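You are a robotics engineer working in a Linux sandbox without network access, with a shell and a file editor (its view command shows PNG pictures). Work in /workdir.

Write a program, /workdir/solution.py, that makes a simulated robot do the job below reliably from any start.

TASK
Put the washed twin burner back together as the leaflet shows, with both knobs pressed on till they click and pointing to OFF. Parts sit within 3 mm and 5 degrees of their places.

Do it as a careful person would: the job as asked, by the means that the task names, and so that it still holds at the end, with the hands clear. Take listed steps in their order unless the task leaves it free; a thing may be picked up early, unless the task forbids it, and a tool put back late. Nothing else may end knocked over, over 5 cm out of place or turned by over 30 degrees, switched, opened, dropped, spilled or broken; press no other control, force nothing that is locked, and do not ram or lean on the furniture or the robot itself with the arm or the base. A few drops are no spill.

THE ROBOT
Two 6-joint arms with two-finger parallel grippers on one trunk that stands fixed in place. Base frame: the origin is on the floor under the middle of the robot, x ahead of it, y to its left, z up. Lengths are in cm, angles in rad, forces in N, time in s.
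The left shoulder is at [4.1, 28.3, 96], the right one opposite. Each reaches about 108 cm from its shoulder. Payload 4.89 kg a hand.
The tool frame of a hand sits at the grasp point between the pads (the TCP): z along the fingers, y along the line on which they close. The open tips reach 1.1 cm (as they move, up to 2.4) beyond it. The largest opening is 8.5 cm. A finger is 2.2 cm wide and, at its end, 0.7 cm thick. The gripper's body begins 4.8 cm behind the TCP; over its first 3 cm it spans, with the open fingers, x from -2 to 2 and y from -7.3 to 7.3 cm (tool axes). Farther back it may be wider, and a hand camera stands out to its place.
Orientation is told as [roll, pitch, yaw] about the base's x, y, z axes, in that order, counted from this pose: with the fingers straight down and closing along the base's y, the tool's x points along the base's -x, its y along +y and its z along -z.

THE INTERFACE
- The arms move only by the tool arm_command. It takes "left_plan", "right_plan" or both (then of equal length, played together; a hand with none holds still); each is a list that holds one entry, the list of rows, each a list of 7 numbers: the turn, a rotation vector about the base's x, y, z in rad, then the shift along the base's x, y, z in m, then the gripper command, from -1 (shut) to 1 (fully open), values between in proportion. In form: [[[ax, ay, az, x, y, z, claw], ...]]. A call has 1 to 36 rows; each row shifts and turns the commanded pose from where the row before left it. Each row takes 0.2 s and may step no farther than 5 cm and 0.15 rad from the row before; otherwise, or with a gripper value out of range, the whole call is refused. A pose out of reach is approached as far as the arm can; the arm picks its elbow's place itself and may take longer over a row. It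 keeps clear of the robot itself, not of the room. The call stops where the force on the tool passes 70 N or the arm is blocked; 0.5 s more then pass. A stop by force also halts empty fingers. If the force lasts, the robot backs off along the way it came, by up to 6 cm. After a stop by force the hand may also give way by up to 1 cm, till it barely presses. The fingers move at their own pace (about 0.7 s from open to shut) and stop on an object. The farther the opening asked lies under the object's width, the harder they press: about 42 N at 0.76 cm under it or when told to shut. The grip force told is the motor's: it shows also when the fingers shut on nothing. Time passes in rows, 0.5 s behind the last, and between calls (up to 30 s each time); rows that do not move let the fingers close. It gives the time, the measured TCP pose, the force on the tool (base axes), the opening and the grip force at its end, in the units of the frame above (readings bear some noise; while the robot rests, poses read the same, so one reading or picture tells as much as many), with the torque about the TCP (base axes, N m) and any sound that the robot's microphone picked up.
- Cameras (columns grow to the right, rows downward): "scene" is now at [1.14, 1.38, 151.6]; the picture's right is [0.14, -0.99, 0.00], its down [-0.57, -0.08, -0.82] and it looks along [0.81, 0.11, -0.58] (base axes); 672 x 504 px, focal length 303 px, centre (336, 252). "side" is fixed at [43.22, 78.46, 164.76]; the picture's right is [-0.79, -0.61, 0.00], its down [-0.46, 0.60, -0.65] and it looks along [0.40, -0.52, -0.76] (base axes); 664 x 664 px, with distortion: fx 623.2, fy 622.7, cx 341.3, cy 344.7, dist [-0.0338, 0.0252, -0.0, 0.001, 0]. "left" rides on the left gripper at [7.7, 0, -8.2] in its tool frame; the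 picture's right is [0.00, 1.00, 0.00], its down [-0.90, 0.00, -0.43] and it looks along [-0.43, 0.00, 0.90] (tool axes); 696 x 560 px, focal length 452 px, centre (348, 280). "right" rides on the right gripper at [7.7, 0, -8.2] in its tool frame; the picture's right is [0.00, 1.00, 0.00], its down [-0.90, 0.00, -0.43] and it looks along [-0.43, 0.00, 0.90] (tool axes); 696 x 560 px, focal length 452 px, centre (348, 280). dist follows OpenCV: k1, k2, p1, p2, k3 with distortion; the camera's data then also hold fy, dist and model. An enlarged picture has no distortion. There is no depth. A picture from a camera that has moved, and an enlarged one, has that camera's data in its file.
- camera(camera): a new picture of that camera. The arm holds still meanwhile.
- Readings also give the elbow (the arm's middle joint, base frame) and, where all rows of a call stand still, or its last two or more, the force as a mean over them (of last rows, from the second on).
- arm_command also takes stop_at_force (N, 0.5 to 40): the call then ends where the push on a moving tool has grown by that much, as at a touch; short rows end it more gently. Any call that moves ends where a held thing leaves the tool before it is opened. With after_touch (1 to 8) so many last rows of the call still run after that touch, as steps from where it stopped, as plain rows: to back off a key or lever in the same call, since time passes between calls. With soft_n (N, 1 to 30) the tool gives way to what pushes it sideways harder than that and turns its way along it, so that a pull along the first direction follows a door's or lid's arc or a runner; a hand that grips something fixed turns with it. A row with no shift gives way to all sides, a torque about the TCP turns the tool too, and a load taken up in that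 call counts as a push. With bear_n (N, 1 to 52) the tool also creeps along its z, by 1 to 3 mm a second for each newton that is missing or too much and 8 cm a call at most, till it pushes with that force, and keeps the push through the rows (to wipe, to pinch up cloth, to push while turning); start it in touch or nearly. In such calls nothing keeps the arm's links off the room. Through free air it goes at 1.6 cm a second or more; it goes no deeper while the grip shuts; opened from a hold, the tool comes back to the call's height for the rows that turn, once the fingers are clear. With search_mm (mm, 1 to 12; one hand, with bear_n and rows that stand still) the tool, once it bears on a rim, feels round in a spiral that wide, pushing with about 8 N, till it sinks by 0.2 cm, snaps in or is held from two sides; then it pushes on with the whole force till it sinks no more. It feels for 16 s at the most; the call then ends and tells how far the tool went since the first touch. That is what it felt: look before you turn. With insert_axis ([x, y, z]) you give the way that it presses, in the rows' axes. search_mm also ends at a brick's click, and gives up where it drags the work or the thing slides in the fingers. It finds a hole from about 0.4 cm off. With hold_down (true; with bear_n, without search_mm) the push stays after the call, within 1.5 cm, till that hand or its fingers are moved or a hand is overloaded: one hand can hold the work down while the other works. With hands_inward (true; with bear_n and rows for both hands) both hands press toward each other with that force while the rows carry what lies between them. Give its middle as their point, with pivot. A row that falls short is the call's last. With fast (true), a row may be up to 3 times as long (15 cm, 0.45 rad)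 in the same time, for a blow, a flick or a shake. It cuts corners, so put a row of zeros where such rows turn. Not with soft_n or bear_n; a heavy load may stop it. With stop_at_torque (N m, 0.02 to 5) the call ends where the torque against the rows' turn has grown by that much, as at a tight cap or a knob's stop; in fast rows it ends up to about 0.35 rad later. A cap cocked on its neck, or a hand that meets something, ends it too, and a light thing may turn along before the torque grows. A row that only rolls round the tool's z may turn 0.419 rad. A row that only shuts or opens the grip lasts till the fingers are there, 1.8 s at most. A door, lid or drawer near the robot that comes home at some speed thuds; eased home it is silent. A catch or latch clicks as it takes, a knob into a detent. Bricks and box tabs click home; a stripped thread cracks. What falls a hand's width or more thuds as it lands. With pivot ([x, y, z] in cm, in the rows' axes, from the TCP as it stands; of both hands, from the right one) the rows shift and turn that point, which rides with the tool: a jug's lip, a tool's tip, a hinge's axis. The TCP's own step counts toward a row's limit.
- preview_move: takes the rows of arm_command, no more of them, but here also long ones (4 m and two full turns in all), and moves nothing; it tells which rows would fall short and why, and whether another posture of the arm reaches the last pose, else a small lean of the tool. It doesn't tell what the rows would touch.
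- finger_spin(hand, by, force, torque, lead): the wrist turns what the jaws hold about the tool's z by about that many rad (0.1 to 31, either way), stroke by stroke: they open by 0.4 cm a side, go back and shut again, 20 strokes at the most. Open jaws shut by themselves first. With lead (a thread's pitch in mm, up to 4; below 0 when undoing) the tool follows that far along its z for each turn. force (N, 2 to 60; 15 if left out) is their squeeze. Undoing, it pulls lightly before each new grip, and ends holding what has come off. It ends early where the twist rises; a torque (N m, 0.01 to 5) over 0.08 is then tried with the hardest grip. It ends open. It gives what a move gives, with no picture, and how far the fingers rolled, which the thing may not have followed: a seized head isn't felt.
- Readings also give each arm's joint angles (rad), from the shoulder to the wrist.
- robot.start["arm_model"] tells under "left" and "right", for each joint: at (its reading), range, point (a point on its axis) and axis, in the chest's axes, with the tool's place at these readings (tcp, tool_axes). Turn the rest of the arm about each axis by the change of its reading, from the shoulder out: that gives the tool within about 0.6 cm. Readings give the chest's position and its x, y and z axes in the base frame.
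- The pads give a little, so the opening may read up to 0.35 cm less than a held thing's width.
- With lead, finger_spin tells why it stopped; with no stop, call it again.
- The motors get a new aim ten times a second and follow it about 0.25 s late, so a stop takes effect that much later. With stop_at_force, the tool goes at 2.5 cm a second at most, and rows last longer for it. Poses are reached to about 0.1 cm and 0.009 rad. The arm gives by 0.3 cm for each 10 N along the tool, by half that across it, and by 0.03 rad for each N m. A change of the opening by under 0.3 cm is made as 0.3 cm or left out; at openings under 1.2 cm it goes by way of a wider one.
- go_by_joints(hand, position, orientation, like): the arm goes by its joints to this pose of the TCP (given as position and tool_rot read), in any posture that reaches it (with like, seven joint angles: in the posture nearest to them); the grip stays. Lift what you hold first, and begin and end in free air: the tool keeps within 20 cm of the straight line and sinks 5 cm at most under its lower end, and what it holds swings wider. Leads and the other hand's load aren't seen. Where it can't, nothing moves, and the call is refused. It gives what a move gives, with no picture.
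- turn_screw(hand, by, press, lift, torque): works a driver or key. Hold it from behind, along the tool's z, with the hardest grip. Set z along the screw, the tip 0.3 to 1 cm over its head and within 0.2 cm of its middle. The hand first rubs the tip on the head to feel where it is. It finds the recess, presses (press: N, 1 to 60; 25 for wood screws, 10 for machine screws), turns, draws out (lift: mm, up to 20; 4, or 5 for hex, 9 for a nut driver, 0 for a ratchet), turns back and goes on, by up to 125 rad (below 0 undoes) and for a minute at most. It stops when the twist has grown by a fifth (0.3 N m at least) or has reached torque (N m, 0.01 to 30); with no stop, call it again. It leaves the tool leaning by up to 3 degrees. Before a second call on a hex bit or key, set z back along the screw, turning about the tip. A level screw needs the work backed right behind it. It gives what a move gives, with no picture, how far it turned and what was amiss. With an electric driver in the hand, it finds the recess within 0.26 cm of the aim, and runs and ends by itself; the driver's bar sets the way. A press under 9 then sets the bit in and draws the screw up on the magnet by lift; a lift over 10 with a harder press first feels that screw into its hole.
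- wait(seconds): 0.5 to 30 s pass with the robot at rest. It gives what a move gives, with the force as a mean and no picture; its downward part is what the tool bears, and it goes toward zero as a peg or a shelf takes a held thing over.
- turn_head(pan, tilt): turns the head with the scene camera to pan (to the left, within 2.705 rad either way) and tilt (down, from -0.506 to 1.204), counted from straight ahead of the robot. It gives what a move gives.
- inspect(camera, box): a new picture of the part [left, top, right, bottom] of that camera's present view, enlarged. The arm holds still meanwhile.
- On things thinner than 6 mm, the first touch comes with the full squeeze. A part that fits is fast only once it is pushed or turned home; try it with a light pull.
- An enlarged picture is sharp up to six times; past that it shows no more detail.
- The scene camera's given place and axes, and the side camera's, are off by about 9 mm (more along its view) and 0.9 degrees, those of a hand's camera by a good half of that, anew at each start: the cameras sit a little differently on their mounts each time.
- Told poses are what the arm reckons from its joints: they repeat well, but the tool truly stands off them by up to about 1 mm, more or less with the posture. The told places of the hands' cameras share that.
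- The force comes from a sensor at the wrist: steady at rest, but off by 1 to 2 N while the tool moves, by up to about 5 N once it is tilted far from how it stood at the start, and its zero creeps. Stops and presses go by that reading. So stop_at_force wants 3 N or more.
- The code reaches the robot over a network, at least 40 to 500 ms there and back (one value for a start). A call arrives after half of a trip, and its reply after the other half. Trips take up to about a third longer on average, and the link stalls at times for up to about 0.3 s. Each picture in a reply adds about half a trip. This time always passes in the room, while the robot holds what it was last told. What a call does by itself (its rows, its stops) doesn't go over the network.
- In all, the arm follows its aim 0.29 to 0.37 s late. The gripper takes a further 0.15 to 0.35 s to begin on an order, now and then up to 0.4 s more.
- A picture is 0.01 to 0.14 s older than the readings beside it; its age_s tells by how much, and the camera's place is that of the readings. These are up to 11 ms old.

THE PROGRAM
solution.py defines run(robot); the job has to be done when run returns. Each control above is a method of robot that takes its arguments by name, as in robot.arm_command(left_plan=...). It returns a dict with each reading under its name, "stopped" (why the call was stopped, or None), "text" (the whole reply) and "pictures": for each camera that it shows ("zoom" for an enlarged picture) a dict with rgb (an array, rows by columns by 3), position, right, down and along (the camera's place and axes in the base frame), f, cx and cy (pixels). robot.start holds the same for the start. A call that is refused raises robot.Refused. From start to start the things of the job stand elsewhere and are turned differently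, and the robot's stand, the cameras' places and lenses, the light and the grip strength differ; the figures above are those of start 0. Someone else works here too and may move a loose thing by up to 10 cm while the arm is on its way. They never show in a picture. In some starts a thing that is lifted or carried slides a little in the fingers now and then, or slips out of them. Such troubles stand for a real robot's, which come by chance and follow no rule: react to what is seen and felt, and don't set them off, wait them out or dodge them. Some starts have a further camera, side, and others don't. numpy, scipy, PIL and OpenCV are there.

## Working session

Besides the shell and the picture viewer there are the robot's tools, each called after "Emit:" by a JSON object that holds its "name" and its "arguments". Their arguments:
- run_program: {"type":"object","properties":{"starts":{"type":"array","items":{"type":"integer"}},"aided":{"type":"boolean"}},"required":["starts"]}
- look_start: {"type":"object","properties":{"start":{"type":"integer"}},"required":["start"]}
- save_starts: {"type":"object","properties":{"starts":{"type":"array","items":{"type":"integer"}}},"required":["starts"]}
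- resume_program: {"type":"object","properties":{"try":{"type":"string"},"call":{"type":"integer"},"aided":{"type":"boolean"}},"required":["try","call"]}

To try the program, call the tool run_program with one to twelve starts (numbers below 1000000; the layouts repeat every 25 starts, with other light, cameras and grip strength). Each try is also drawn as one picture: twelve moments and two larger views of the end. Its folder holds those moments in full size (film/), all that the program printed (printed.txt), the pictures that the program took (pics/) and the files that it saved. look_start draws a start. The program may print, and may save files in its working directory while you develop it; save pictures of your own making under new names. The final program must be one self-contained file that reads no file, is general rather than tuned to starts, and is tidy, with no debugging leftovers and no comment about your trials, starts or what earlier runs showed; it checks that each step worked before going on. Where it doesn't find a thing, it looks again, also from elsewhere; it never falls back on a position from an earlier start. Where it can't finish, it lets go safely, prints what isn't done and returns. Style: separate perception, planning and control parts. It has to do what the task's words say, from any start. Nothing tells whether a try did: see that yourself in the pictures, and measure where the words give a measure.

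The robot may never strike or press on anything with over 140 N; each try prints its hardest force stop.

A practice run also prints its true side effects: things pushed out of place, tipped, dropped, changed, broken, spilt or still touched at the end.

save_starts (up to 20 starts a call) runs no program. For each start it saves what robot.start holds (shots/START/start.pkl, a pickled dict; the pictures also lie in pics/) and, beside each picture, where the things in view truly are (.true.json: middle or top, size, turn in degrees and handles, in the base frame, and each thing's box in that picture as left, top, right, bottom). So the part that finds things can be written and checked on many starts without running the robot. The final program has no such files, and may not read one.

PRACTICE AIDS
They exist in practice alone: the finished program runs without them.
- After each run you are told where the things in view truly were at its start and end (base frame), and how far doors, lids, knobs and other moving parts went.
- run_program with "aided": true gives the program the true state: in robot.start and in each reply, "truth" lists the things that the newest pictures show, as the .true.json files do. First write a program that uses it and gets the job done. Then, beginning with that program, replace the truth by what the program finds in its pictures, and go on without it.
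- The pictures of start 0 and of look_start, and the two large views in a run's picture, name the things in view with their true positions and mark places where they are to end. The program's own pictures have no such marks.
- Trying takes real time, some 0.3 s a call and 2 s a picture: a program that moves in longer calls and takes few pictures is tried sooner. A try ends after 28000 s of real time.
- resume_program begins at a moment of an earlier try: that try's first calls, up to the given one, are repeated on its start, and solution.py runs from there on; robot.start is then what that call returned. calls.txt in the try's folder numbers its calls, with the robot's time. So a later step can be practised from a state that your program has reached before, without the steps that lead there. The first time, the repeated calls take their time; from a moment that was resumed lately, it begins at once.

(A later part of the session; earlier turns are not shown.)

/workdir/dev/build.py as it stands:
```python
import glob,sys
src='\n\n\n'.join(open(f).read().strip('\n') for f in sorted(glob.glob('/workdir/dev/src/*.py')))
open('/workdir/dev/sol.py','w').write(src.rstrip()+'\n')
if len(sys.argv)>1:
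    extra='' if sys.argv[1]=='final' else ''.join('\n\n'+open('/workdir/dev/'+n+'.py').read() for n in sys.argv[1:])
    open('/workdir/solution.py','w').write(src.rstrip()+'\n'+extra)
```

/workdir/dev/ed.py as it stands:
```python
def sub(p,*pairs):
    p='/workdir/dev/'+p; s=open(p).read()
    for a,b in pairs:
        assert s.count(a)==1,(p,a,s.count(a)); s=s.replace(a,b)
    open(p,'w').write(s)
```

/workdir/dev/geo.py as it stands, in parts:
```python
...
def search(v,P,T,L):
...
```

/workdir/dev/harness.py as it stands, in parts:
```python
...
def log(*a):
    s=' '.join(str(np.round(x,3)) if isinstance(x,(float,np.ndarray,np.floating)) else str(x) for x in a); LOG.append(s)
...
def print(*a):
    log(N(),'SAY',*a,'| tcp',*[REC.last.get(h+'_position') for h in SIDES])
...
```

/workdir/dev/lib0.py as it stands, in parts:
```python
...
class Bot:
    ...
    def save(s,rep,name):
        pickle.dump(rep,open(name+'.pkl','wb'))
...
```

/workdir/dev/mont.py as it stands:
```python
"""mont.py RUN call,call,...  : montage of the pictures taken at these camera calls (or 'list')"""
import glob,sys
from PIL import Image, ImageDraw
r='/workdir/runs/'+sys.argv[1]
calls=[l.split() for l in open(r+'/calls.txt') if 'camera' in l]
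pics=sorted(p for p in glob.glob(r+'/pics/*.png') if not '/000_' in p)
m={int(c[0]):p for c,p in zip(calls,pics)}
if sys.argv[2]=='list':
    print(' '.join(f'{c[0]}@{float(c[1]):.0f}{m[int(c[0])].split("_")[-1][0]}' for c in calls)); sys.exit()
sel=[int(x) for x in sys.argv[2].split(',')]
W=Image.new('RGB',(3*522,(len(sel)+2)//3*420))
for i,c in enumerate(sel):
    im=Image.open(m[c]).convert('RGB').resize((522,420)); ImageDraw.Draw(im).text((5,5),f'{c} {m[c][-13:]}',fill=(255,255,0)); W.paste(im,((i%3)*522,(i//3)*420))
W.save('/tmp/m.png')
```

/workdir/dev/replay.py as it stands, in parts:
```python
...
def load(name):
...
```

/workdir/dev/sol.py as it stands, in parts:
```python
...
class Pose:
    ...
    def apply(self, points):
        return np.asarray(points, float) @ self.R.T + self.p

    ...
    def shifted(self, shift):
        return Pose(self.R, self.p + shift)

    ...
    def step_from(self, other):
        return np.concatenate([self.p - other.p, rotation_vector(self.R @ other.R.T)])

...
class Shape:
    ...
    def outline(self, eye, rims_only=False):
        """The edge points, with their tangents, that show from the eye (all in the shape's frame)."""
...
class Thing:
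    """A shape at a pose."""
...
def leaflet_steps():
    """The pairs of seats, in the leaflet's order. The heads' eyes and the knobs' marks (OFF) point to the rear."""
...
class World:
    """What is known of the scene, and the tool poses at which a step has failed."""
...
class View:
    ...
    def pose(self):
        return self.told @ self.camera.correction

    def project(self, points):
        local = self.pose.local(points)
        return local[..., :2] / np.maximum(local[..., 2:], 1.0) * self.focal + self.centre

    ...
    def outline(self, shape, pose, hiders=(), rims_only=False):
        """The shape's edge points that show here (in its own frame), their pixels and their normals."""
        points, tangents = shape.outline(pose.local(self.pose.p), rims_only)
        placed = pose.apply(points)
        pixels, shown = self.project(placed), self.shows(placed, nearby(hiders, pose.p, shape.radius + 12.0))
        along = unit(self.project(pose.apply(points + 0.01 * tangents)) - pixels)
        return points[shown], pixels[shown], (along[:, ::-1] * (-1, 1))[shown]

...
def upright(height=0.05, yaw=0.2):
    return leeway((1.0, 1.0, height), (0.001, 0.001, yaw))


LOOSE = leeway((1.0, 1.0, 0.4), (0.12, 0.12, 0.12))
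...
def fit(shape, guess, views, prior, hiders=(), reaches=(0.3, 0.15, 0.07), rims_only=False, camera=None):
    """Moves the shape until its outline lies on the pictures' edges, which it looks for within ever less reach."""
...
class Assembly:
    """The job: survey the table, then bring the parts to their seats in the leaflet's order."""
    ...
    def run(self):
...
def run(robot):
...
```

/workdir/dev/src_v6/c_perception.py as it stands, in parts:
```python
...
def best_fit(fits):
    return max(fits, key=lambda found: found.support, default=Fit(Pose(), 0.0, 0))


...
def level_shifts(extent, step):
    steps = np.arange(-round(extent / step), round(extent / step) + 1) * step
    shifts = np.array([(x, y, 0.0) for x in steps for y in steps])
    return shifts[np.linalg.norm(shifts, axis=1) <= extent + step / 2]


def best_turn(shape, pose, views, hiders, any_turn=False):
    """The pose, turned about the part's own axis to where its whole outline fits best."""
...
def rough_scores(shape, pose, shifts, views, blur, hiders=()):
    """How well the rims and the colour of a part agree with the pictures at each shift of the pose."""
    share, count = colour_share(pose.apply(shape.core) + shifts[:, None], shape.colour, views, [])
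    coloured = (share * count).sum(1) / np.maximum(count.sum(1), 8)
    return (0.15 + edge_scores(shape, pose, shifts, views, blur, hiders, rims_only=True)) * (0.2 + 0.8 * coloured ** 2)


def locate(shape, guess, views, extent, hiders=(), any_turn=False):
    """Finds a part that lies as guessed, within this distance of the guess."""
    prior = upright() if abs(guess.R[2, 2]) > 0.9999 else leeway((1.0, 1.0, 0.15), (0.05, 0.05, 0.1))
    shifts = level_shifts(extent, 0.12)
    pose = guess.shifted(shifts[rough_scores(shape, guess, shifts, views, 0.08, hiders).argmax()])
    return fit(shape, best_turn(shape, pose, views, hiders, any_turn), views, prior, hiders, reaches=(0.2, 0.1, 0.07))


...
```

View /tmp/m.png

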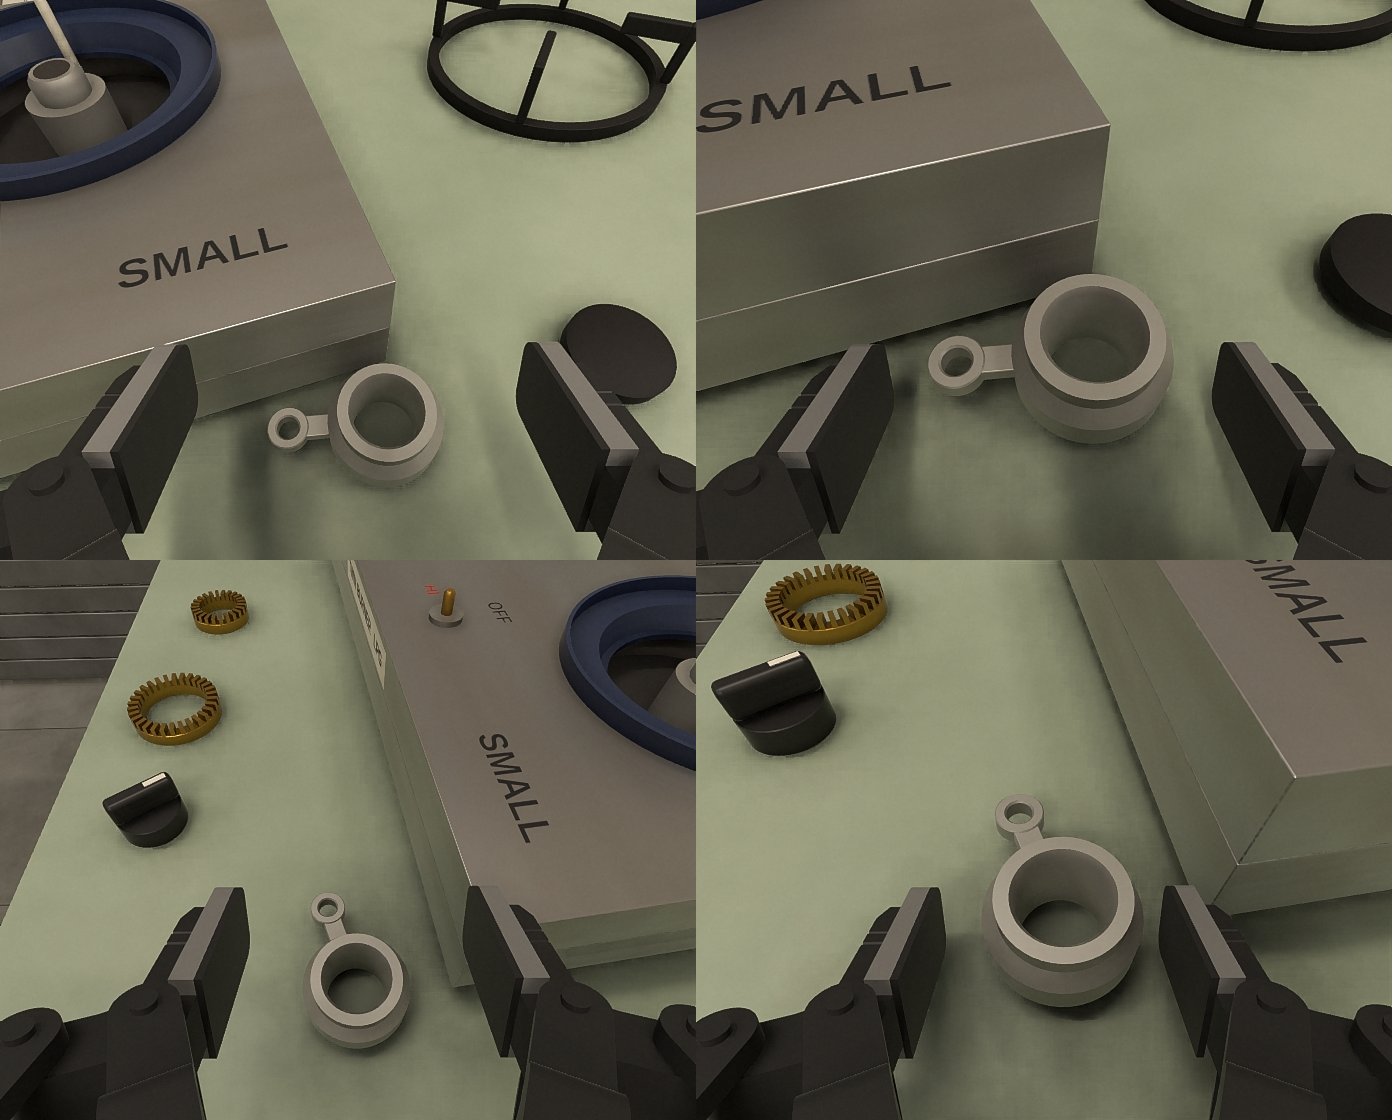

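```bash
cd /workdir; python3 - <<'EOF'
import glob,re,collections,numpy as np
d=collections.defaultdict(list); low=[]
for f in sorted(glob.glob('runs/01[678]_start*/log.txt')+glob.glob('runs/02*_start*/log.txt')):
    prev=''
    for l in open(f):
        m=re.search(r'#(\d+) locate (.+?) d \[.*?\] sup ([\d.]+) (\d+) err \[(.*?)\]',l)
        if m:
            kind='close' if 'down left' in prev else 'guide' if 'load d' in prev else 'above'
            e=np.array(m[5].split(),float); d[m[2].split()[-1],kind].append(float(m[3]))
            if float(m[3])<0.6 and not (kind=='close' and 'pan' in m[2]): low.append((f.split('/')[1],kind,l.strip()[:130]))
        prev=l
for k,v in sorted(d.items()): print(k,len(v),np.percentile(v,[0,5,25,50]).round(2))
for x in low: print(*x)
EOF
cd dev; cat > t53.py <<'EOF'
import pickle,glob,cv2,numpy as np,types,sys
from sol import *
np.set_printoptions(precision=2,suppress=True)
import sol
def feed(names):
    out=[]
    for name,lo,hi in names:
        d='/workdir/runs/'+name; start,calls=pickle.load(open(d+'/rec.pkl','rb'))
        files=iter([f for f in sorted(glob.glob(d+'/pics/*.png'),key=lambda f:int(f.split('/')[-1].split('_')[0])) if not f.split('/')[-1].startswith('000_')])
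        for nm,kw,r in calls[lo:hi]: out.append((nm,r,[next(files) for _ in r['pictures']]))
    return start,out
start,calls=feed([('021_start1014',0,141),('022_start1014',141,170)])
class R:
    class Refused(Exception): pass
    def __init__(s): s.start=start; s.n=0
    def __getattr__(s,fn):
        def call(**kw):
            nm,r,fs=calls[s.n]; s.n+=1; r=dict(r); r['pictures']={c:dict(p) for c,p in r['pictures'].items()}
            for p,f in zip(r['pictures'].values(),fs): p['rgb']=cv2.imread(f)[:,:,::-1].copy()
            return r
        return call
rob=R(); L=sol.locate; keep=[]
def loc(*a,**k):
    r=L(*a,**k)
    if rob.n in(166,169) : keep.append((a,k,r))
    return r
sol.locate=loc
try: sol.run(rob)
except IndexError: pass
W=[]
for (shape,guess,views,extent,others),k,r in keep:
    f=fit(shape,guess,views,upright(),others,reaches=(0.2,0.1,0.07)); g=fit(shape,guess,views,LOOSE,others,reaches=(0.3,0.2,0.1,0.07))
    print(r.support,r.pose.step_from(guess),'direct',f.support,f.pose.step_from(guess),'loose',g.support,g.pose.step_from(guess))
    v=views[0]; im=np.clip(v.image,0,255).astype(np.uint8)[:,:,::-1]; im=cv2.resize(im,None,fx=3,fy=3)
    for pose,c in((guess,(0,255,0)),(r.pose,(0,0,255))):
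        for p in v.outline(shape,pose)[1]: cv2.circle(im,tuple(np.rint(p*3+1).astype(int)),1,c,-1)
    c=np.rint(v.project(guess.apply(shape.middle))*3).astype(int); W.append(im[c[1]-400:c[1]+300,c[0]-350:c[0]+350])
cv2.imwrite('/tmp/m.png',np.hstack(W))
EOF
python3 t53.py
```

```text
('cap', 'above') 54 [0.96 1.   1.   1.  ]
('cap', 'close') 54 [0.13 0.86 0.98 1.  ]
('head', 'above') 65 [0.04 0.57 0.95 0.97]
('head', 'close') 62 [0.45 0.87 0.91 0.94]
('head', 'guide') 51 [0.95 0.95 0.97 0.98]
('knob', 'above') 53 [0.48 0.91 0.98 0.99]
('knob', 'close') 53 [0.86 0.88 0.92 0.97]
('pan', 'above') 61 [0.63 0.71 0.85 0.94]
('pan', 'close') 61 [0.15 0.39 0.49 0.57]
('pan', 'guide') 50 [0.89 0.91 0.92 0.94]
('ring', 'above') 55 [0.89 0.9  0.93 0.95]
('ring', 'close') 54 [0.03 0.9  0.93 0.95]
('ring', 'guide') 50 [0.9  0.92 0.96 0.98]
('stand', 'above') 53 [0.79 0.83 0.93 0.97]
('stand', 'close') 53 [0.07 0.78 0.89 0.93]
016_start31 close #141 locate large burner cap d [-0.346  0.445 -0.001] sup 0.13 89 err [-7.46 -4.58  0.03] tilt 0
016_start41 close #166 locate small burner cap d [ 0.625  0.257 -0.   ] sup 0.13 70 err [-6.39 -0.09 -0.08] tilt 0
017_start51 close #122 locate small flame ring d [ 0.312 -0.196  0.   ] sup 0.03 174 err [ 1.09  9.39 -0.05] tilt 0
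018_start62 above #257 locate knob d [3.040e-01 1.673e+00 1.000e-03] sup 0.48 184 err [ 0.4  -0.88 -0.07] yaw 0.8 tilt 0
018_start80 above #73 locate large burner head d [ 0.475 -0.541  0.   ] sup 0.04 238 err [-6.   -1.72 -0.04] yaw 4.9 tilt 0
021_start1014 above #126 locate small burner head d [ 0.945  0.122 -0.   ] sup 0.05 168 err [1.67 6.15 0.15] yaw 0.4 tilt 0
022_start1014 above #126 locate small burner head d [ 0.948  0.118 -0.   ] sup 0.05 168 err [1.67 6.15 0.15] yaw 0.4 tilt 0
022_start1014 above #166 locate small burner head d [-0.2    0.205 -0.007] sup 0.49 213 err [ 0.46 -1.97  2.95] yaw 3.7 tilt 180
022_start1014 close #169 locate small burner head d [0.131 0.185 0.001] sup 0.45 191 err [ 0.59 -1.78  2.95] yaw -39.1 tilt 180
Looking again: the large burner head slipped out of the fingers.
Looking again: the small burner head is not where it was.
Looking again: the small burner head slipped out of the fingers.
Looking again: the small burner head slipped out of the fingers.
0.48826291079812206 [-0.2   0.21 -0.01 -0.   -0.   -0.06] direct 0.919431279620853 [ 0.09 -0.13  0.    0.    0.    0.  ] loose 0.9289099526066351 [ 0.09 -0.14  0.01  0.    0.    0.  ]
0.44502617801047123 [ 0.13  0.18  0.   -0.    0.    0.04] direct 0.4322916666666667 [-0.   -0.01  0.01  0.   -0.   -0.02] loose 0.421875 [ 0.11  0.13 -0.22  0.01  0.03  0.01]
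```

View /tmp/m.png

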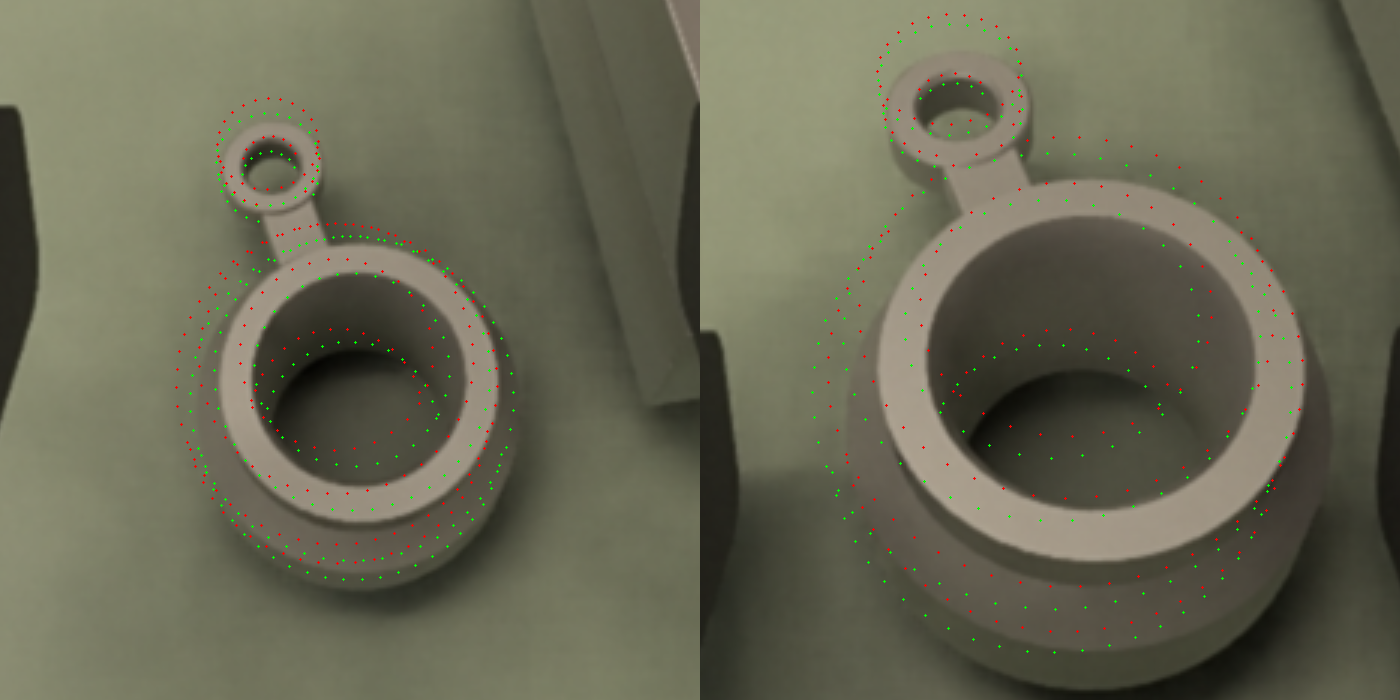

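```bash
cd /workdir/dev; python3 - <<'EOF'
from ed import sub
sub('src/c_perception.py',('''    shifts = level_shifts(extent, 0.12)
    pose = guess.shifted(shifts[rough_scores(shape, guess, shifts, views, 0.08, hiders).argmax()])
    return fit(shape, best_turn(shape, pose, views, hiders, any_turn), views, prior, hiders, reaches=(0.2, 0.1, 0.07))
''','''    shifts, fits = level_shifts(extent, 0.12), []
    for pose in (guess.shifted(shifts[rough_scores(shape, guess, shifts, views, 0.08, hiders).argmax()]), guess):
        if best_fit(fits).support < 0.8:
            pose = best_turn(shape, pose, views, hiders, any_turn)
            fits.append(fit(shape, pose, views, prior, hiders, reaches=(0.2, 0.1, 0.07)))
    return best_fit(fits)
'''))
EOF
python3 build.py; python3 t53.py | tail -2; python3 build.py truthlib harness drops; cat lg.sh
```

```text
0.9146919431279621 [ 0.09 -0.13  0.    0.    0.    0.  ] direct 0.9146919431279621 [ 0.09 -0.13  0.    0.    0.    0.  ] loose 0.9146919431279621 [ 0.09 -0.14  0.01  0.    0.    0.  ]
0.9270833333333334 [ 0.03 -0.01  0.03  0.   -0.    0.01] direct 0.9270833333333334 [ 0.03 -0.01  0.03  0.   -0.    0.01] loose 0.9322916666666666 [ 0.03 -0.02  0.04  0.   -0.    0.01]
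#!/bin/bash
# lg.sh run from to : compact log between two call numbers
awk -v a=$2 -v b=$3 '{ if (match($0,/#[0-9]+/)) { n=substr($0,RSTART+1,RLENGTH-1)+0 } if (n>=a && n<=b) print }' /workdir/runs/$1/log.txt | sed -E 's/ +/ /g; s/D,q.*cost/cost/; s/gap ([0-9.]+) /g\1 /; s/\| tcp.*//; s/\["left joints.*//; s/\["right joints.*//; s/\[ /[/g; s/ \]/]/g; s/stopped in row.*/STOP/; s/burner //; s/flame //' | cut -c1-${4:-150}
```

Emit:
{"name": "run_program", "arguments": {"starts": [116,117,118,119,120,121], "aided": true}}

```text
start 116: the program ran to its end; ended at 1035 s after 358 calls; force stops 0; side effects: none; picture: runs/023_start116/film.png
truly, at the start (base frame, cm): twin burner middle [89.4, 19.3, 78.7], turned -82.0 degrees; drip pan middle [78.3, 66.2, 75.0], turned 17.0 degrees; large burner head middle [65.7, 39.0, 75.4], turned -6.0 degrees; large flame ring middle [67.5, 13.7, 74.6], turned -147.0 degrees; large burner cap middle [80.1, 49.5, 74.7], turned -89.0 degrees; round pan stand middle [99.3, 57.6, 76.4], turned -91.0 degrees; drip pan middle [70.0, -18.2, 75.0], turned -90.0 degrees; small burner head middle [68.8, 1.2, 75.4], turned 164.0 degrees; small flame ring middle [66.3, 51.4, 74.6], turned -101.0 degrees; small burner cap middle [83.3, -16.1, 74.7], turned -48.0 degrees; round pan stand middle [101.1, -19.5, 76.4], turned -27.0 degrees; burner knob middle [67.8, 25.0, 75.4], turned -34.0 degrees; burner knob middle [61.8, -4.5, 75.4], turned -157.0 degrees
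truly, at the end (base frame, cm): twin burner middle [89.4, 19.3, 78.7], turned -82.0 degrees; drip pan middle [90.7, 30.8, 80.8], turned -6.0 degrees; large burner head middle [91.3, 30.9, 82.0], turned -82.0 degrees; large flame ring middle [90.6, 30.8, 83.4], turned -126.0 degrees; large burner cap middle [80.1, 49.5, 74.7], turned -89.0 degrees; round pan stand middle [99.3, 57.6, 76.4], turned -91.0 degrees; drip pan middle [93.5, 8.6, 80.8], turned -4.0 degrees; small burner head middle [94.7, 8.6, 82.0], turned -82.0 degrees; small flame ring middle [92.5, 11.0, 80.2], turned -157.0 degrees; small burner cap middle [83.3, -16.0, 74.7], turned -48.0 degrees; round pan stand middle [101.1, -19.5, 76.4], turned -27.0 degrees; burner knob middle [67.8, 25.0, 75.4], turned -34.0 degrees; burner knob middle [61.8, -4.5, 75.4], turned -157.0 degrees
#357 SAY Stopped: the small flame ring cannot be taken. Not done: small flame ring, large burner cap, small bu
calls 358 real 1282 cpu 233

start 117: the program ran to its end; ended at 975 s after 338 calls; force stops 0; side effects: none; picture: runs/023_start117/film.png
truly, at the start (base frame, cm): twin burner middle [88.9, 11.2, 78.7], turned -90.0 degrees; drip pan middle [79.5, 57.2, 75.0], turned 87.0 degrees; large burner head middle [66.8, 35.2, 75.4], turned -92.0 degrees; large flame ring middle [65.8, 3.3, 74.6], turned -108.0 degrees; large burner cap middle [83.3, 39.1, 74.7], turned -96.0 degrees; round pan stand middle [107.2, 50.2, 76.4], turned -9.0 degrees; drip pan middle [68.0, -34.0, 75.0], turned 60.0 degrees; small burner head middle [84.5, -19.7, 75.4], turned -13.0 degrees; small flame ring middle [68.4, 12.0, 74.6], turned 61.0 degrees; small burner cap middle [92.3, -18.7, 74.7],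 turned -173.0 degrees; round pan stand middle [101.1, -34.5, 76.4], turned 154.0 degrees; burner knob middle [69.5, 20.9, 75.4], turned 1.0 degrees; burner knob middle [71.9, -6.2, 75.4], turned -112.0 degrees
truly, at the end (base frame, cm): twin burner middle [88.9, 11.2, 78.7], turned -90.0 degrees; drip pan middle [91.4, 22.6, 80.8], turned 95.0 degrees; large burner head middle [92.3, 22.5, 82.0], turned -89.0 degrees; large flame ring middle [91.5, 22.5, 83.4], turned -164.0 degrees; large burner cap middle [90.1, 26.2, 80.4], turned -20.0 degrees; round pan stand middle [107.2, 50.2, 76.4], turned -9.0 degrees; drip pan middle [91.7, 0.0, 80.8], turned 13.0 degrees; small burner head middle [92.8, 0.0, 82.0], turned -89.0 degrees; small flame ring middle [91.6, 0.0, 83.4], turned 117.0 degrees; small burner cap middle [92.3, -18.7, 74.7], turned -173.0 degrees; round pan stand middle [101.1, -34.5, 76.4], turned 154.0 degrees; burner knob middle [69.5, 20.9, 75.4], turned 1.0 degrees; burner knob middle [71.9, -6.2, 75.4], turned -112.0 degrees
#337 SAY Stopped: the large burner cap cannot be found. Not done: large burner cap, small burner cap, pan stan
calls 338 real 1194 cpu 185

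start 118: the program ran to its end; ended at 939 s after 333 calls; force stops 0; side effects: none; picture: runs/023_start118/film.png
truly, at the start (base frame, cm): twin burner middle [88.7, 10.7, 78.7], turned 87.0 degrees; drip pan middle [69.6, 44.3, 75.0], turned -84.0 degrees; large burner head middle [66.8, 29.7, 75.4], turned -144.0 degrees; large flame ring middle [67.4, 1.5, 74.6], turned 140.0 degrees; large burner cap middle [101.1, 40.2, 74.7], turned -27.0 degrees; round pan stand middle [91.0, 56.1, 76.4], turned 163.0 degrees; drip pan middle [75.2, -39.2, 75.0], turned 132.0 degrees; small burner head middle [68.8, -8.9, 75.4], turned 177.0 degrees; small flame ring middle [64.8, 11.8, 74.6], turned -167.0 degrees; small burner cap middle [88.3, -16.9, 74.7], turned -85.0 degrees; round pan stand middle [100.9, -34.7, 76.4], turned -41.0 degrees; burner knob middle [71.4, 20.1, 75.4], turned -83.0 degrees; burner knob middle [77.5, -17.3, 75.4], turned 37.0 degrees
truly, at the end (base frame, cm): twin burner middle [88.7, 10.7, 78.7], turned 87.0 degrees; drip pan middle [86.6, 22.1, 80.8], turned -102.0 degrees; large burner head middle [84.6, -0.4, 82.0], turned 87.0 degrees; large flame ring middle [85.4, -0.4, 83.4], turned -88.0 degrees; large burner cap middle [101.1, 40.2, 74.7], turned -27.0 degrees; round pan stand middle [91.0, 56.1, 76.4], turned 163.0 degrees; drip pan middle [85.3, -0.4, 80.8], turned 153.0 degrees; small burner head middle [85.4, 22.0, 82.0], turned 86.0 degrees; small flame ring middle [87.6, 24.5, 80.2], turned -18.0 degrees; small burner cap middle [88.4, -16.9, 74.7], turned -85.0 degrees; round pan stand middle [100.9, -34.7, 76.4], turned -41.0 degrees; burner knob middle [71.4, 20.1, 75.4], turned -83.0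 degrees; burner knob middle [77.5, -17.3, 75.4], turned 36.0 degrees
#332 SAY Stopped: the small flame ring cannot be taken. Not done: small flame ring, large burner cap, small bu
calls 333 real 1173 cpu 223

start 119: the program ran to its end; ended at 1605 s after 516 calls; force stops 0; side effects: none; picture: runs/023_start119/film.png
truly, at the start (base frame, cm): twin burner middle [86.4, 14.5, 78.7], turned -92.0 degrees; drip pan middle [71.5, 48.6, 75.0], turned 91.0 degrees; large burner head middle [66.1, 34.5, 75.4], turned 2.0 degrees; large flame ring middle [67.6, 5.5, 74.6], turned -93.0 degrees; large burner cap middle [98.3, 45.7, 74.7], turned 170.0 degrees; round pan stand middle [90.2, 60.3, 76.4], turned 8.0 degrees; drip pan middle [77.1, -28.6, 75.0], turned 1.0 degrees; small burner head middle [72.2, -15.7, 75.4], turned 23.0 degrees; small flame ring middle [67.1, 16.7, 74.6], turned -145.0 degrees; small burner cap middle [82.3, -15.2, 74.7], turned -23.0 degrees; round pan stand middle [98.4, -23.2, 76.4], turned 51.0 degrees; burner knob middle [67.5, 25.7, 75.4], turned -117.0 degrees; burner knob middle [65.6, -1.4, 75.4], turned -93.0 degrees
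truly, at the end (base frame, cm): twin burner middle [86.4, 14.5, 78.7], turned -92.0 degrees; drip pan middle [89.4, 25.6, 80.8], turned 63.0 degrees; large burner head middle [90.3, 25.5, 82.0], turned -91.0 degrees; large flame ring middle [89.4, 25.4, 83.4], turned 40.0 degrees; large burner cap middle [89.4, 25.4, 84.2], turned 128.0 degrees; round pan stand middle [89.4, 25.4, 83.4], turned 88.0 degrees; drip pan middle [88.9, 3.3, 80.8], turned -52.0 degrees; small burner head middle [89.9, 3.1, 82.0], turned -91.0 degrees; small flame ring middle [88.7, 3.2, 83.4], turned -54.0 degrees; small burner cap middle [88.7, 3.1, 84.2], turned -87.0 degrees; round pan stand middle [88.7, 3.2, 83.4], turned 88.0 degrees; burner knob middle [77.7, 19.2, 82.7], turned -92.0 degrees; burner knob middle [77.4, 10.3, 82.7], turned -92.0 degrees
#515 SAY The burner is assembled. | tcp [80.98, 7.13, 98.75] [52.0, -50.05, 110.07]
calls 516 real 2158 cpu 394

start 120: the program ran to its end; ended at 1229 s after 339 calls; force stops 0; side effects: twin head1 on the floor; picture: runs/023_start120/film.png
truly, at the start (base frame, cm): twin burner middle [86.6, 15.0, 78.7], turned -90.0 degrees; drip pan middle [75.0, 56.1, 75.0], turned 162.0 degrees; large burner head middle [68.8, 40.9, 75.4], turned -169.0 degrees; large flame ring middle [68.8, 11.4, 74.6], turned 93.0 degrees; large burner cap middle [104.8, 27.6, 74.7], turned 11.0 degrees; round pan stand middle [96.9, 59.9, 76.4], turned 100.0 degrees; drip pan middle [69.0, -20.3, 75.0], turned -62.0 degrees; small burner head middle [65.3, -4.7, 75.4], turned 10.0 degrees; small flame ring middle [65.7, 18.7, 74.6], turned 9.0 degrees; small burner cap middle [84.9, -15.6, 74.7], turned -104.0 degrees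; round pan stand middle [92.4, -29.6, 76.4], turned -80.0 degrees; burner knob middle [67.8, 29.6, 75.4], turned -105.0 degrees; burner knob middle [69.6, 3.3, 75.4], turned -66.0 degrees
truly, at the end (base frame, cm): twin burner middle [86.6, 15.0, 78.7], turned -90.0 degrees; drip pan middle [89.3, 26.2, 80.8], turned 140.0 degrees; large burner head middle [90.1, 26.2, 82.0], turned -90.0 degrees; large flame ring middle [68.8, 11.4, 74.6], turned 93.0 degrees; large burner cap middle [103.3, 22.5, 74.7], turned 14.0 degrees; round pan stand middle [96.9, 59.9, 76.4], turned 100.0 degrees; drip pan middle [89.3, 3.8, 80.8], turned -79.0 degrees; small burner head middle [84.7, -81.1, 1.4], turned 156.0 degrees; small flame ring middle [65.7, 18.7, 74.6], turned 9.0 degrees; small burner cap middle [84.9, -15.6, 74.7], turned -104.0 degrees; round pan stand middle [92.4, -29.6, 76.4], turned -80.0 degrees; burner knob middle [67.8, 29.6, 75.4], turned -105.0 degrees; burner knob middle [69.6, 3.3, 75.4], turned -66.0 degrees
#338 SAY Stopped: the small burner head cannot be found. Not done: small burner head, large flame ring, small 
calls 339 real 2059 cpu 809

start 121: the program ran to its end; ended at 863 s after 239 calls; force stops 0; side effects: none; picture: runs/023_start121/film.png
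truly, at the start (base frame, cm): twin burner middle [88.1, 15.6, 78.7], turned -90.0 degrees; drip pan middle [70.4, 48.4, 75.0], turned -90.0 degrees; large burner head middle [69.7, 33.2, 75.4], turned 7.0 degrees; large flame ring middle [64.3, 12.3, 74.6], turned -53.0 degrees; large burner cap middle [86.8, 44.4, 74.7], turned -91.0 degrees; round pan stand middle [89.4, 60.9, 76.4], turned 91.0 degrees; drip pan middle [70.5, -23.1, 75.0], turned -126.0 degrees; small burner head middle [68.7, -6.4, 75.4], turned 168.0 degrees; small flame ring middle [69.9, 20.7, 74.6], turned -85.0 degrees; small burner cap middle [97.2, -10.9, 74.7], turned 116.0 degrees; round pan stand middle [102.4, -27.3, 76.4], turned 62.0 degrees; burner knob middle [75.4, 59.7, 75.4], turned -94.0 degrees; burner knob middle [70.0, 1.9, 75.4], turned -60.0 degrees
truly, at the end (base frame, cm): twin burner middle [88.1, 15.6, 78.7], turned -90.0 degrees; drip pan middle [90.8, 26.9, 80.8], turned -108.0 degrees; large burner head middle [91.6, 26.8, 82.0], turned -90.0 degrees; large flame ring middle [64.3, 12.3, 74.6], turned -53.0 degrees; large burner cap middle [86.8, 44.4, 74.7], turned -91.0 degrees; round pan stand middle [89.4, 60.9, 76.4], turned 91.0 degrees; drip pan middle [90.8, 4.6, 80.8], turned -108.0 degrees; small burner head middle [73.8, 2.3, 77.2], turned -29.0 degrees; small flame ring middle [69.7, 20.2, 74.6], turned -85.0 degrees; small burner cap middle [97.2, -10.9, 74.7], turned 116.0 degrees; round pan stand middle [102.4, -27.3, 76.4], turned 62.0 degrees; burner knob middle [75.4, 59.7, 75.4], turned -94.0 degrees; burner knob middle [69.2, 1.4, 75.4], turned -70.0 degrees
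#238 SAY Stopped: the small burner head cannot be found. Not done: small burner head, large flame ring, small 
calls 239 real 1424 cpu 528
```

```bash
cd /workdir; python3 - <<'EOF'
import glob,re,pickle,numpy as np,math,collections
out=collections.defaultdict(list)
for f in sorted(glob.glob('runs/0*_start*/log.txt')):
    run=f.split('/')[1]
    if run<'008': continue
    L=open(f).read().split('\n'); b=None
    for i,l in enumerate(L):
        m=re.search(r'burner \(array\(\[(.*?)\]\), (?:np.float64\()?(-?[\d.]+)',l)
        if m: b=(np.array(m[1].split(','),float),float(m[2]))
        m=re.search(r'#(\d+) SAY Looking again: the (.+) slipped',l)
        if m and b:
            inj='INJECTED' in L[i-1]; row=re.search(r'row (\d+)',L[i-1])
            s=next((x for x in L[i+1:i+8] if ' search ' in x),'')
            tr=re.findall(r'\(\[(.*?)\], (-?[\d.]+), (\d+)\)',s)
            mid=re.search(r'mid \[(.*?)\]',s)
            if not mid: continue
            mid=np.array(mid[1].split(),float)
            if tr:
                t=min(tr,key=lambda t:np.linalg.norm(np.array(t[0].split(','),float)-mid)); mid=np.array(t[0].split(','),float); tilt=t[2]
            else: tilt='?'
            c,s_=math.cos(b[1]),math.sin(b[1]); d=mid-b[0]; q=np.array([c*d[0]+s_*d[1],-s_*d[0]+c*d[1],d[2]])
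            dw=min(math.hypot(q[0]-x,q[1]-2.7) for x in(-11.2,11.2)); dist=np.linalg.norm(np.maximum(np.abs(q[:2])-(22,12.5),0))
            where='well' if dw<6 else 'plate' if dist==0 else 'wall' if dist<4.5 else 'table'
            out[inj].append((where,m[2].split()[-1],tilt,run))
for k,v in out.items():
    print('forced' if k else 'own',len(v),collections.Counter(x[0] for x in v))
    print('  ',[x for x in v if x[0]!='table'] if not k else collections.Counter((x[0],x[1]) for x in v))
    print('  tilts',collections.Counter(x[2] for x in v))
EOF
for r in 116 117 118 119 120 121; do echo "$r: $(grep -c INJECTED runs/023_start$r/log.txt) forced"; done; dev/lg.sh 023_start120 0 400 170 | grep "SAY\|search\|PICK small head" | tail -16;  dev/lg.sh 023_start121 0 400 170 | grep "SAY\|search\|PICK small head" | tail -9
```

```text
own 36 Counter({'table': 31, 'wall': 4, 'well': 1})
   [('wall', 'knob', '131', '011_start3'), ('well', 'pan', '4', '012_start21'), ('wall', 'knob', '0', '018_start96'), ('wall', 'head', '180', '021_start1014'), ('wall', 'head', '180', '022_start1014')]
  tilts Counter({'0': 26, '180': 5, '1': 2, '131': 1, '4': 1, '15': 1})
forced 96 Counter({'table': 58, 'plate': 15, 'well': 13, 'wall': 10})
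   Counter({('table', 'head'): 25, ('table', 'pan'): 13, ('table', 'ring'): 12, ('wall', 'ring'): 6, ('table', 'stand'): 6, ('plate', 'pan'): 5, ('well', 'pan'): 4, ('plate', 'knob'): 4, ('plate', 'head'): 4, ('well', 'head'): 3, ('well', 'cap'): 3, ('wall', 'head'): 3, ('well', 'ring'): 3, ('table', 'cap'): 2, ('wall', 'knob'): 1, ('plate', 'ring'): 1, ('plate', 'cap'): 1})
  tilts Counter({'0': 46, '180': 14, '90': 4, '6': 4, '5': 2, '34': 2, '23': 2, '19': 2, '29': 2, '4': 2, '16': 2, '33': 1, '97': 1, '9': 1, '22': 1, '49': 1, '68': 1, '88': 1, '53': 1, '8': 1, '87': 1, '13': 1, '14': 1, '179': 1, '67': 1})
116: 9 forced
117: 10 forced
118: 7 forced
119: 12 forced
120: 6 forced
121: 4 forced
 #221 search small head merit 0.71 848 mid [77.26 -13.42 75.26] lean 180 cpu 77 [([76.4, -14.2, 75.4], -48.0, 180)]
#221 PICK small head right tilt 1.05 -1.15 cost 23.2 RELAY at [77.3 -13.4 76.8]
 #237 search small head merit 0.89 529 mid [65.11 -13.92 75.61] lean 0 cpu 18 [([64.0, -14.4, 75.4], 111.0, 0)]
#237 PICK small head right tilt 0.45 0.45 cost 0.7 at [65.1 -13.9 74.]
#244 SAY Looking again: the small head slipped out of the fingers. 
 #252 search small head merit 0.35 591 mid [77.43 -5.99 83.] lean 87 cpu 56 [([84.7, -81.1, 1.4], 156.0, 0)]
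 #258 search small head merit 0.36 683 mid [77.08 -6.89 83.1] lean 75 cpu 72 [([84.7, -81.1, 1.4], 156.0, 0)]
#258 PICK small head left tilt 1.05 -0.25 cost 22.0 RELAY at [77.1 -8.4 82.7]
#261 SAY Looking again: the small head is not where it was. 
 #269 search small head merit 0.25 596 mid [76.17 -4.84 82.27] lean 180 cpu 59 [([84.7, -81.1, 1.4], 156.0, 0)]
 #294 search small head merit 0.28 647 mid [75.8 0.86 82.62] lean 0 cpu 45 [([84.7, -81.1, 1.4], 156.0, 0)]
 #300 search small head merit 0.24 787 mid [76.15 2.12 82.27] lean 180 cpu 79 [([84.7, -81.1, 1.4], 156.0, 0)]
 #306 search small head merit 0.34 493 mid [76.1 1.89 82.62] lean 0 cpu 59 [([84.7, -81.1, 1.4], 156.0, 0)]
 #332 search small head merit 0.33 648 mid [76.07 1.89 82.62] lean 0 cpu 45 [([84.7, -81.1, 1.4], 156.0, 0)]
 #338 search small head merit 0.33 785 mid [75.09 2.39 83.42] lean 85 cpu 79 [([84.7, -81.1, 1.4], 156.0, 0)]
#338 SAY Stopped: the small head cannot be found. Not done: small burner head, large ring, small flame ring, large burner cap, small burner cap, pan stand, pan stand, kno
 #161 search large head merit 0.97 740 mid [64.49 -22.15 75.48] lean 0 cpu 13 [([63.8, -21.8, 75.4], 63.0, 0)]
#179 PICK small head left tilt 0.68 0.68 cost 1.4 at [68.9 -5.2 73.9]
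#187 SAY Looking again: the small head slipped out of the fingers. 
 #195 search small head merit 0.27 503 mid [73.05 1.69 76.37] lean 134 cpu 60 [([73.8, 2.3, 77.2], -29.0, 67)]
 #220 search small head merit 0.44 234 mid [91.12 -55.15 76.36] lean 57 cpu 56 [([73.8, 2.3, 77.2], -29.0, 67)]
 #226 search small head merit 0.31 475 mid [81.86 -56.64 75.48] lean 0 cpu 24 [([73.8, 2.3, 77.2], -29.0, 67)]
 #232 search small head merit 0.47 573 mid [75.14 0.6 83.53] lean 70 cpu 56 [([73.8, 2.3, 77.2], -29.0, 67)]
 #238 search small head merit 0.25 565 mid [73.44 2.08 76.13] lean 107 cpu 74 [([73.8, 2.3, 77.2], -29.0, 67)]
#238 SAY Stopped: the small head cannot be found. Not done: small burner head, large ring, small flame ring, large burner cap, small burner cap, pan stand, pan stand, kno
```

```bash
cd /workdir/dev; for r in 116 118; do ./lg.sh 023_start$r 0 400 170 | grep "SAY\|search\|PICK" | tail -4; done;  ./lg.sh 023_start117 0 400 170 | grep "SAY\|search\|PICK" | tail -7; cat > state.py <<'EOF'
# replays a logged run up to a call with the present source, and pickles plain data of its world
import sys,pickle,replay,sol
def state(a):
    name,n=a; _,robot=replay.load(name); job=sol.Assembly(robot)
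    class Stop(Exception): pass
    choose=job.choose
    def stop(seats):
        if robot.n>=n: raise Stop
        return choose(seats)
    job.choose=stop
    try: job.run()
    except Stop: pass
    w=job.world; shapes={s.shape.name:s.shape for s in job.seats}
    pickle.dump(dict(table=w.table,burner=w.burner.pose,tabletop=w.tabletop,clutter=w.clutter,parts=[(p.shape.name,p.pose,next((i for i,s in enumerate(job.seats) if s.part is p),None)) for p in w.parts]),open(f'/tmp/state_{name}.pkl','wb'))
    return name,robot.n
def world(name):
    d=pickle.load(open(f'/tmp/state_{name}.pkl','rb')); w=sol.World(); seats=[s for st in sol.leaflet_steps() for s in st]; shapes={s.shape.name:s.shape for s in seats}
    w.table,w.tabletop,w.clutter=d['table'],d['tabletop'],d['clutter']; w.burner=sol.Thing(sol.BURNER,d['burner'])
    for n,p,i in d['parts']:
        w.parts.append(sol.Thing(shapes[n],p))
        if i is not None: seats[i].part=w.parts[-1]
    return w,seats
if __name__=='__main__':
    from multiprocessing import Pool
    print(Pool(2).map(state,[(a.split(':')[0],int(a.split(':')[1])) for a in sys.argv[1:]],1))
EOF
python3 mont.py 023_start116 list | tr ' ' '\n' | tail -24 | tr '\n' ' '; echo;  python3 mont.py 023_start118 list | tr ' ' '\n' | tail -24 | tr '\n' ' '; echo; python3 mont.py 023_start117 list | tr ' ' '\n' | tail -40 | tr '\n' ' '
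```

```text
 #344 search small ring merit 0.62 365 mid [92. 11.15 80.83] lean 99 cpu 8 [([92.5, 11.0, 80.2], -157.0, 88)]
 #351 search small ring merit 0.59 257 mid [92.47 10.91 80.22] lean 87 cpu 9 [([92.5, 11.0, 80.2], -157.0, 88)]
 #357 search small ring merit 0.57 640 mid [92.52 10.91 80.17] lean 93 cpu 12 [([92.5, 11.0, 80.2], -157.0, 88)]
#357 SAY Stopped: the small ring cannot be taken. Not done: small flame ring, large cap, small burner cap, pan stand, pan stand, knob, knob. 
 #319 search small ring merit 0.59 389 mid [87.56 24.73 80.62] lean 82 cpu 7 [([87.6, 24.5, 80.2], -18.0, 87)]
 #326 search small ring merit 0.57 372 mid [87.6 24.42 80.4] lean 93 cpu 10 [([87.6, 24.5, 80.2], -18.0, 87)]
 #332 search small ring merit 0.53 419 mid [87.58 24.44 80.32] lean 93 cpu 10 [([87.6, 24.5, 80.2], -18.0, 87)]
#332 SAY Stopped: the small ring cannot be taken. Not done: small flame ring, large cap, small burner cap, pan stand, pan stand, knob, knob. 
#304 PICK large cap left tilt 0.45 0.45 cost 0.1 at [89.8 31.6 81.]
#311 SAY Looking again: the large cap slipped out of the fingers. 
 #319 search large cap merit 0.41 314 mid [89.94 19.46 80.66] lean 91 cpu 9 [([90.1, 26.2, 80.4], -20.0, 53)]
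 #325 search large cap merit 0.33 531 mid [89.17 25.86 83.43] lean 110 cpu 10 [([90.1, 26.2, 80.4], -20.0, 53)]
 #331 search large cap merit 0.41 320 mid [89.92 19.47 80.66] lean 91 cpu 9 [([90.1, 26.2, 80.4], -20.0, 53)]
 #337 search large cap merit 0.28 453 mid [89.99 19.38 80.89] lean 94 cpu 10 [([90.1, 26.2, 80.4], -20.0, 53)]
#337 SAY Stopped: the large cap cannot be found. Not done: large burner cap, small burner cap, pan stand, pan stand, knob, knob. 
309@867l 311@870l 313@875l 315@890l 317@893l 319@898l 321@915l 323@920l 325@924l 327@928l 329@932l 331@936l 334@947r 336@952r 338@955r 340@960r 342@964r 344@966r 347@986l 349@989l 351@994l 353@1009l 355@1012l 357@1016l 
284@774l 286@777l 288@781l 290@797l 292@800l 294@804l 296@824l 298@828l 300@832l 302@836l 304@840l 306@844l 309@853r 311@858r 313@861r 315@866r 317@869r 319@872r 322@890l 324@894l 326@898l 328@914l 330@917l 332@921l 
218@620l 220@627l 223@634l 229@651l 231@655l 233@659l 237@677r 240@683r 246@697r 248@700r 250@705r 253@722l 256@728l 263@752l 265@755l 267@760l 269@767l 272@773l 276@785l 278@787l 289@820l 291@826l 294@832l 300@848l 302@852l 304@856l 306@864l 309@870l 315@884l 317@888l 319@892l 321@907l 323@910l 325@915l 327@931l 329@934l 331@938l 333@953l 335@956l 337@961l 
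```

```bash
cd /workdir/dev; python3 mont.py 023_start116 353,355,357; cp /tmp/m.png /tmp/ma.png;  python3 mont.py 023_start117 333,335,337; python3 - <<'EOF'
from PIL import Image
a,b=Image.open('/tmp/ma.png'),Image.open('/tmp/m.png'); W=Image.new('RGB',(a.width,840)); W.paste(a,(0,0)); W.paste(b,(0,420)); W.save('/tmp/m.png')
EOF
time timeout 570 python3 state.py 023_start116:319 023_start118:294 | tail -1
```

```text
[('023_start116', 319), ('023_start118', 294)]
real	4m1.036s
user	7m34.899s
sys	0m1.102s
```

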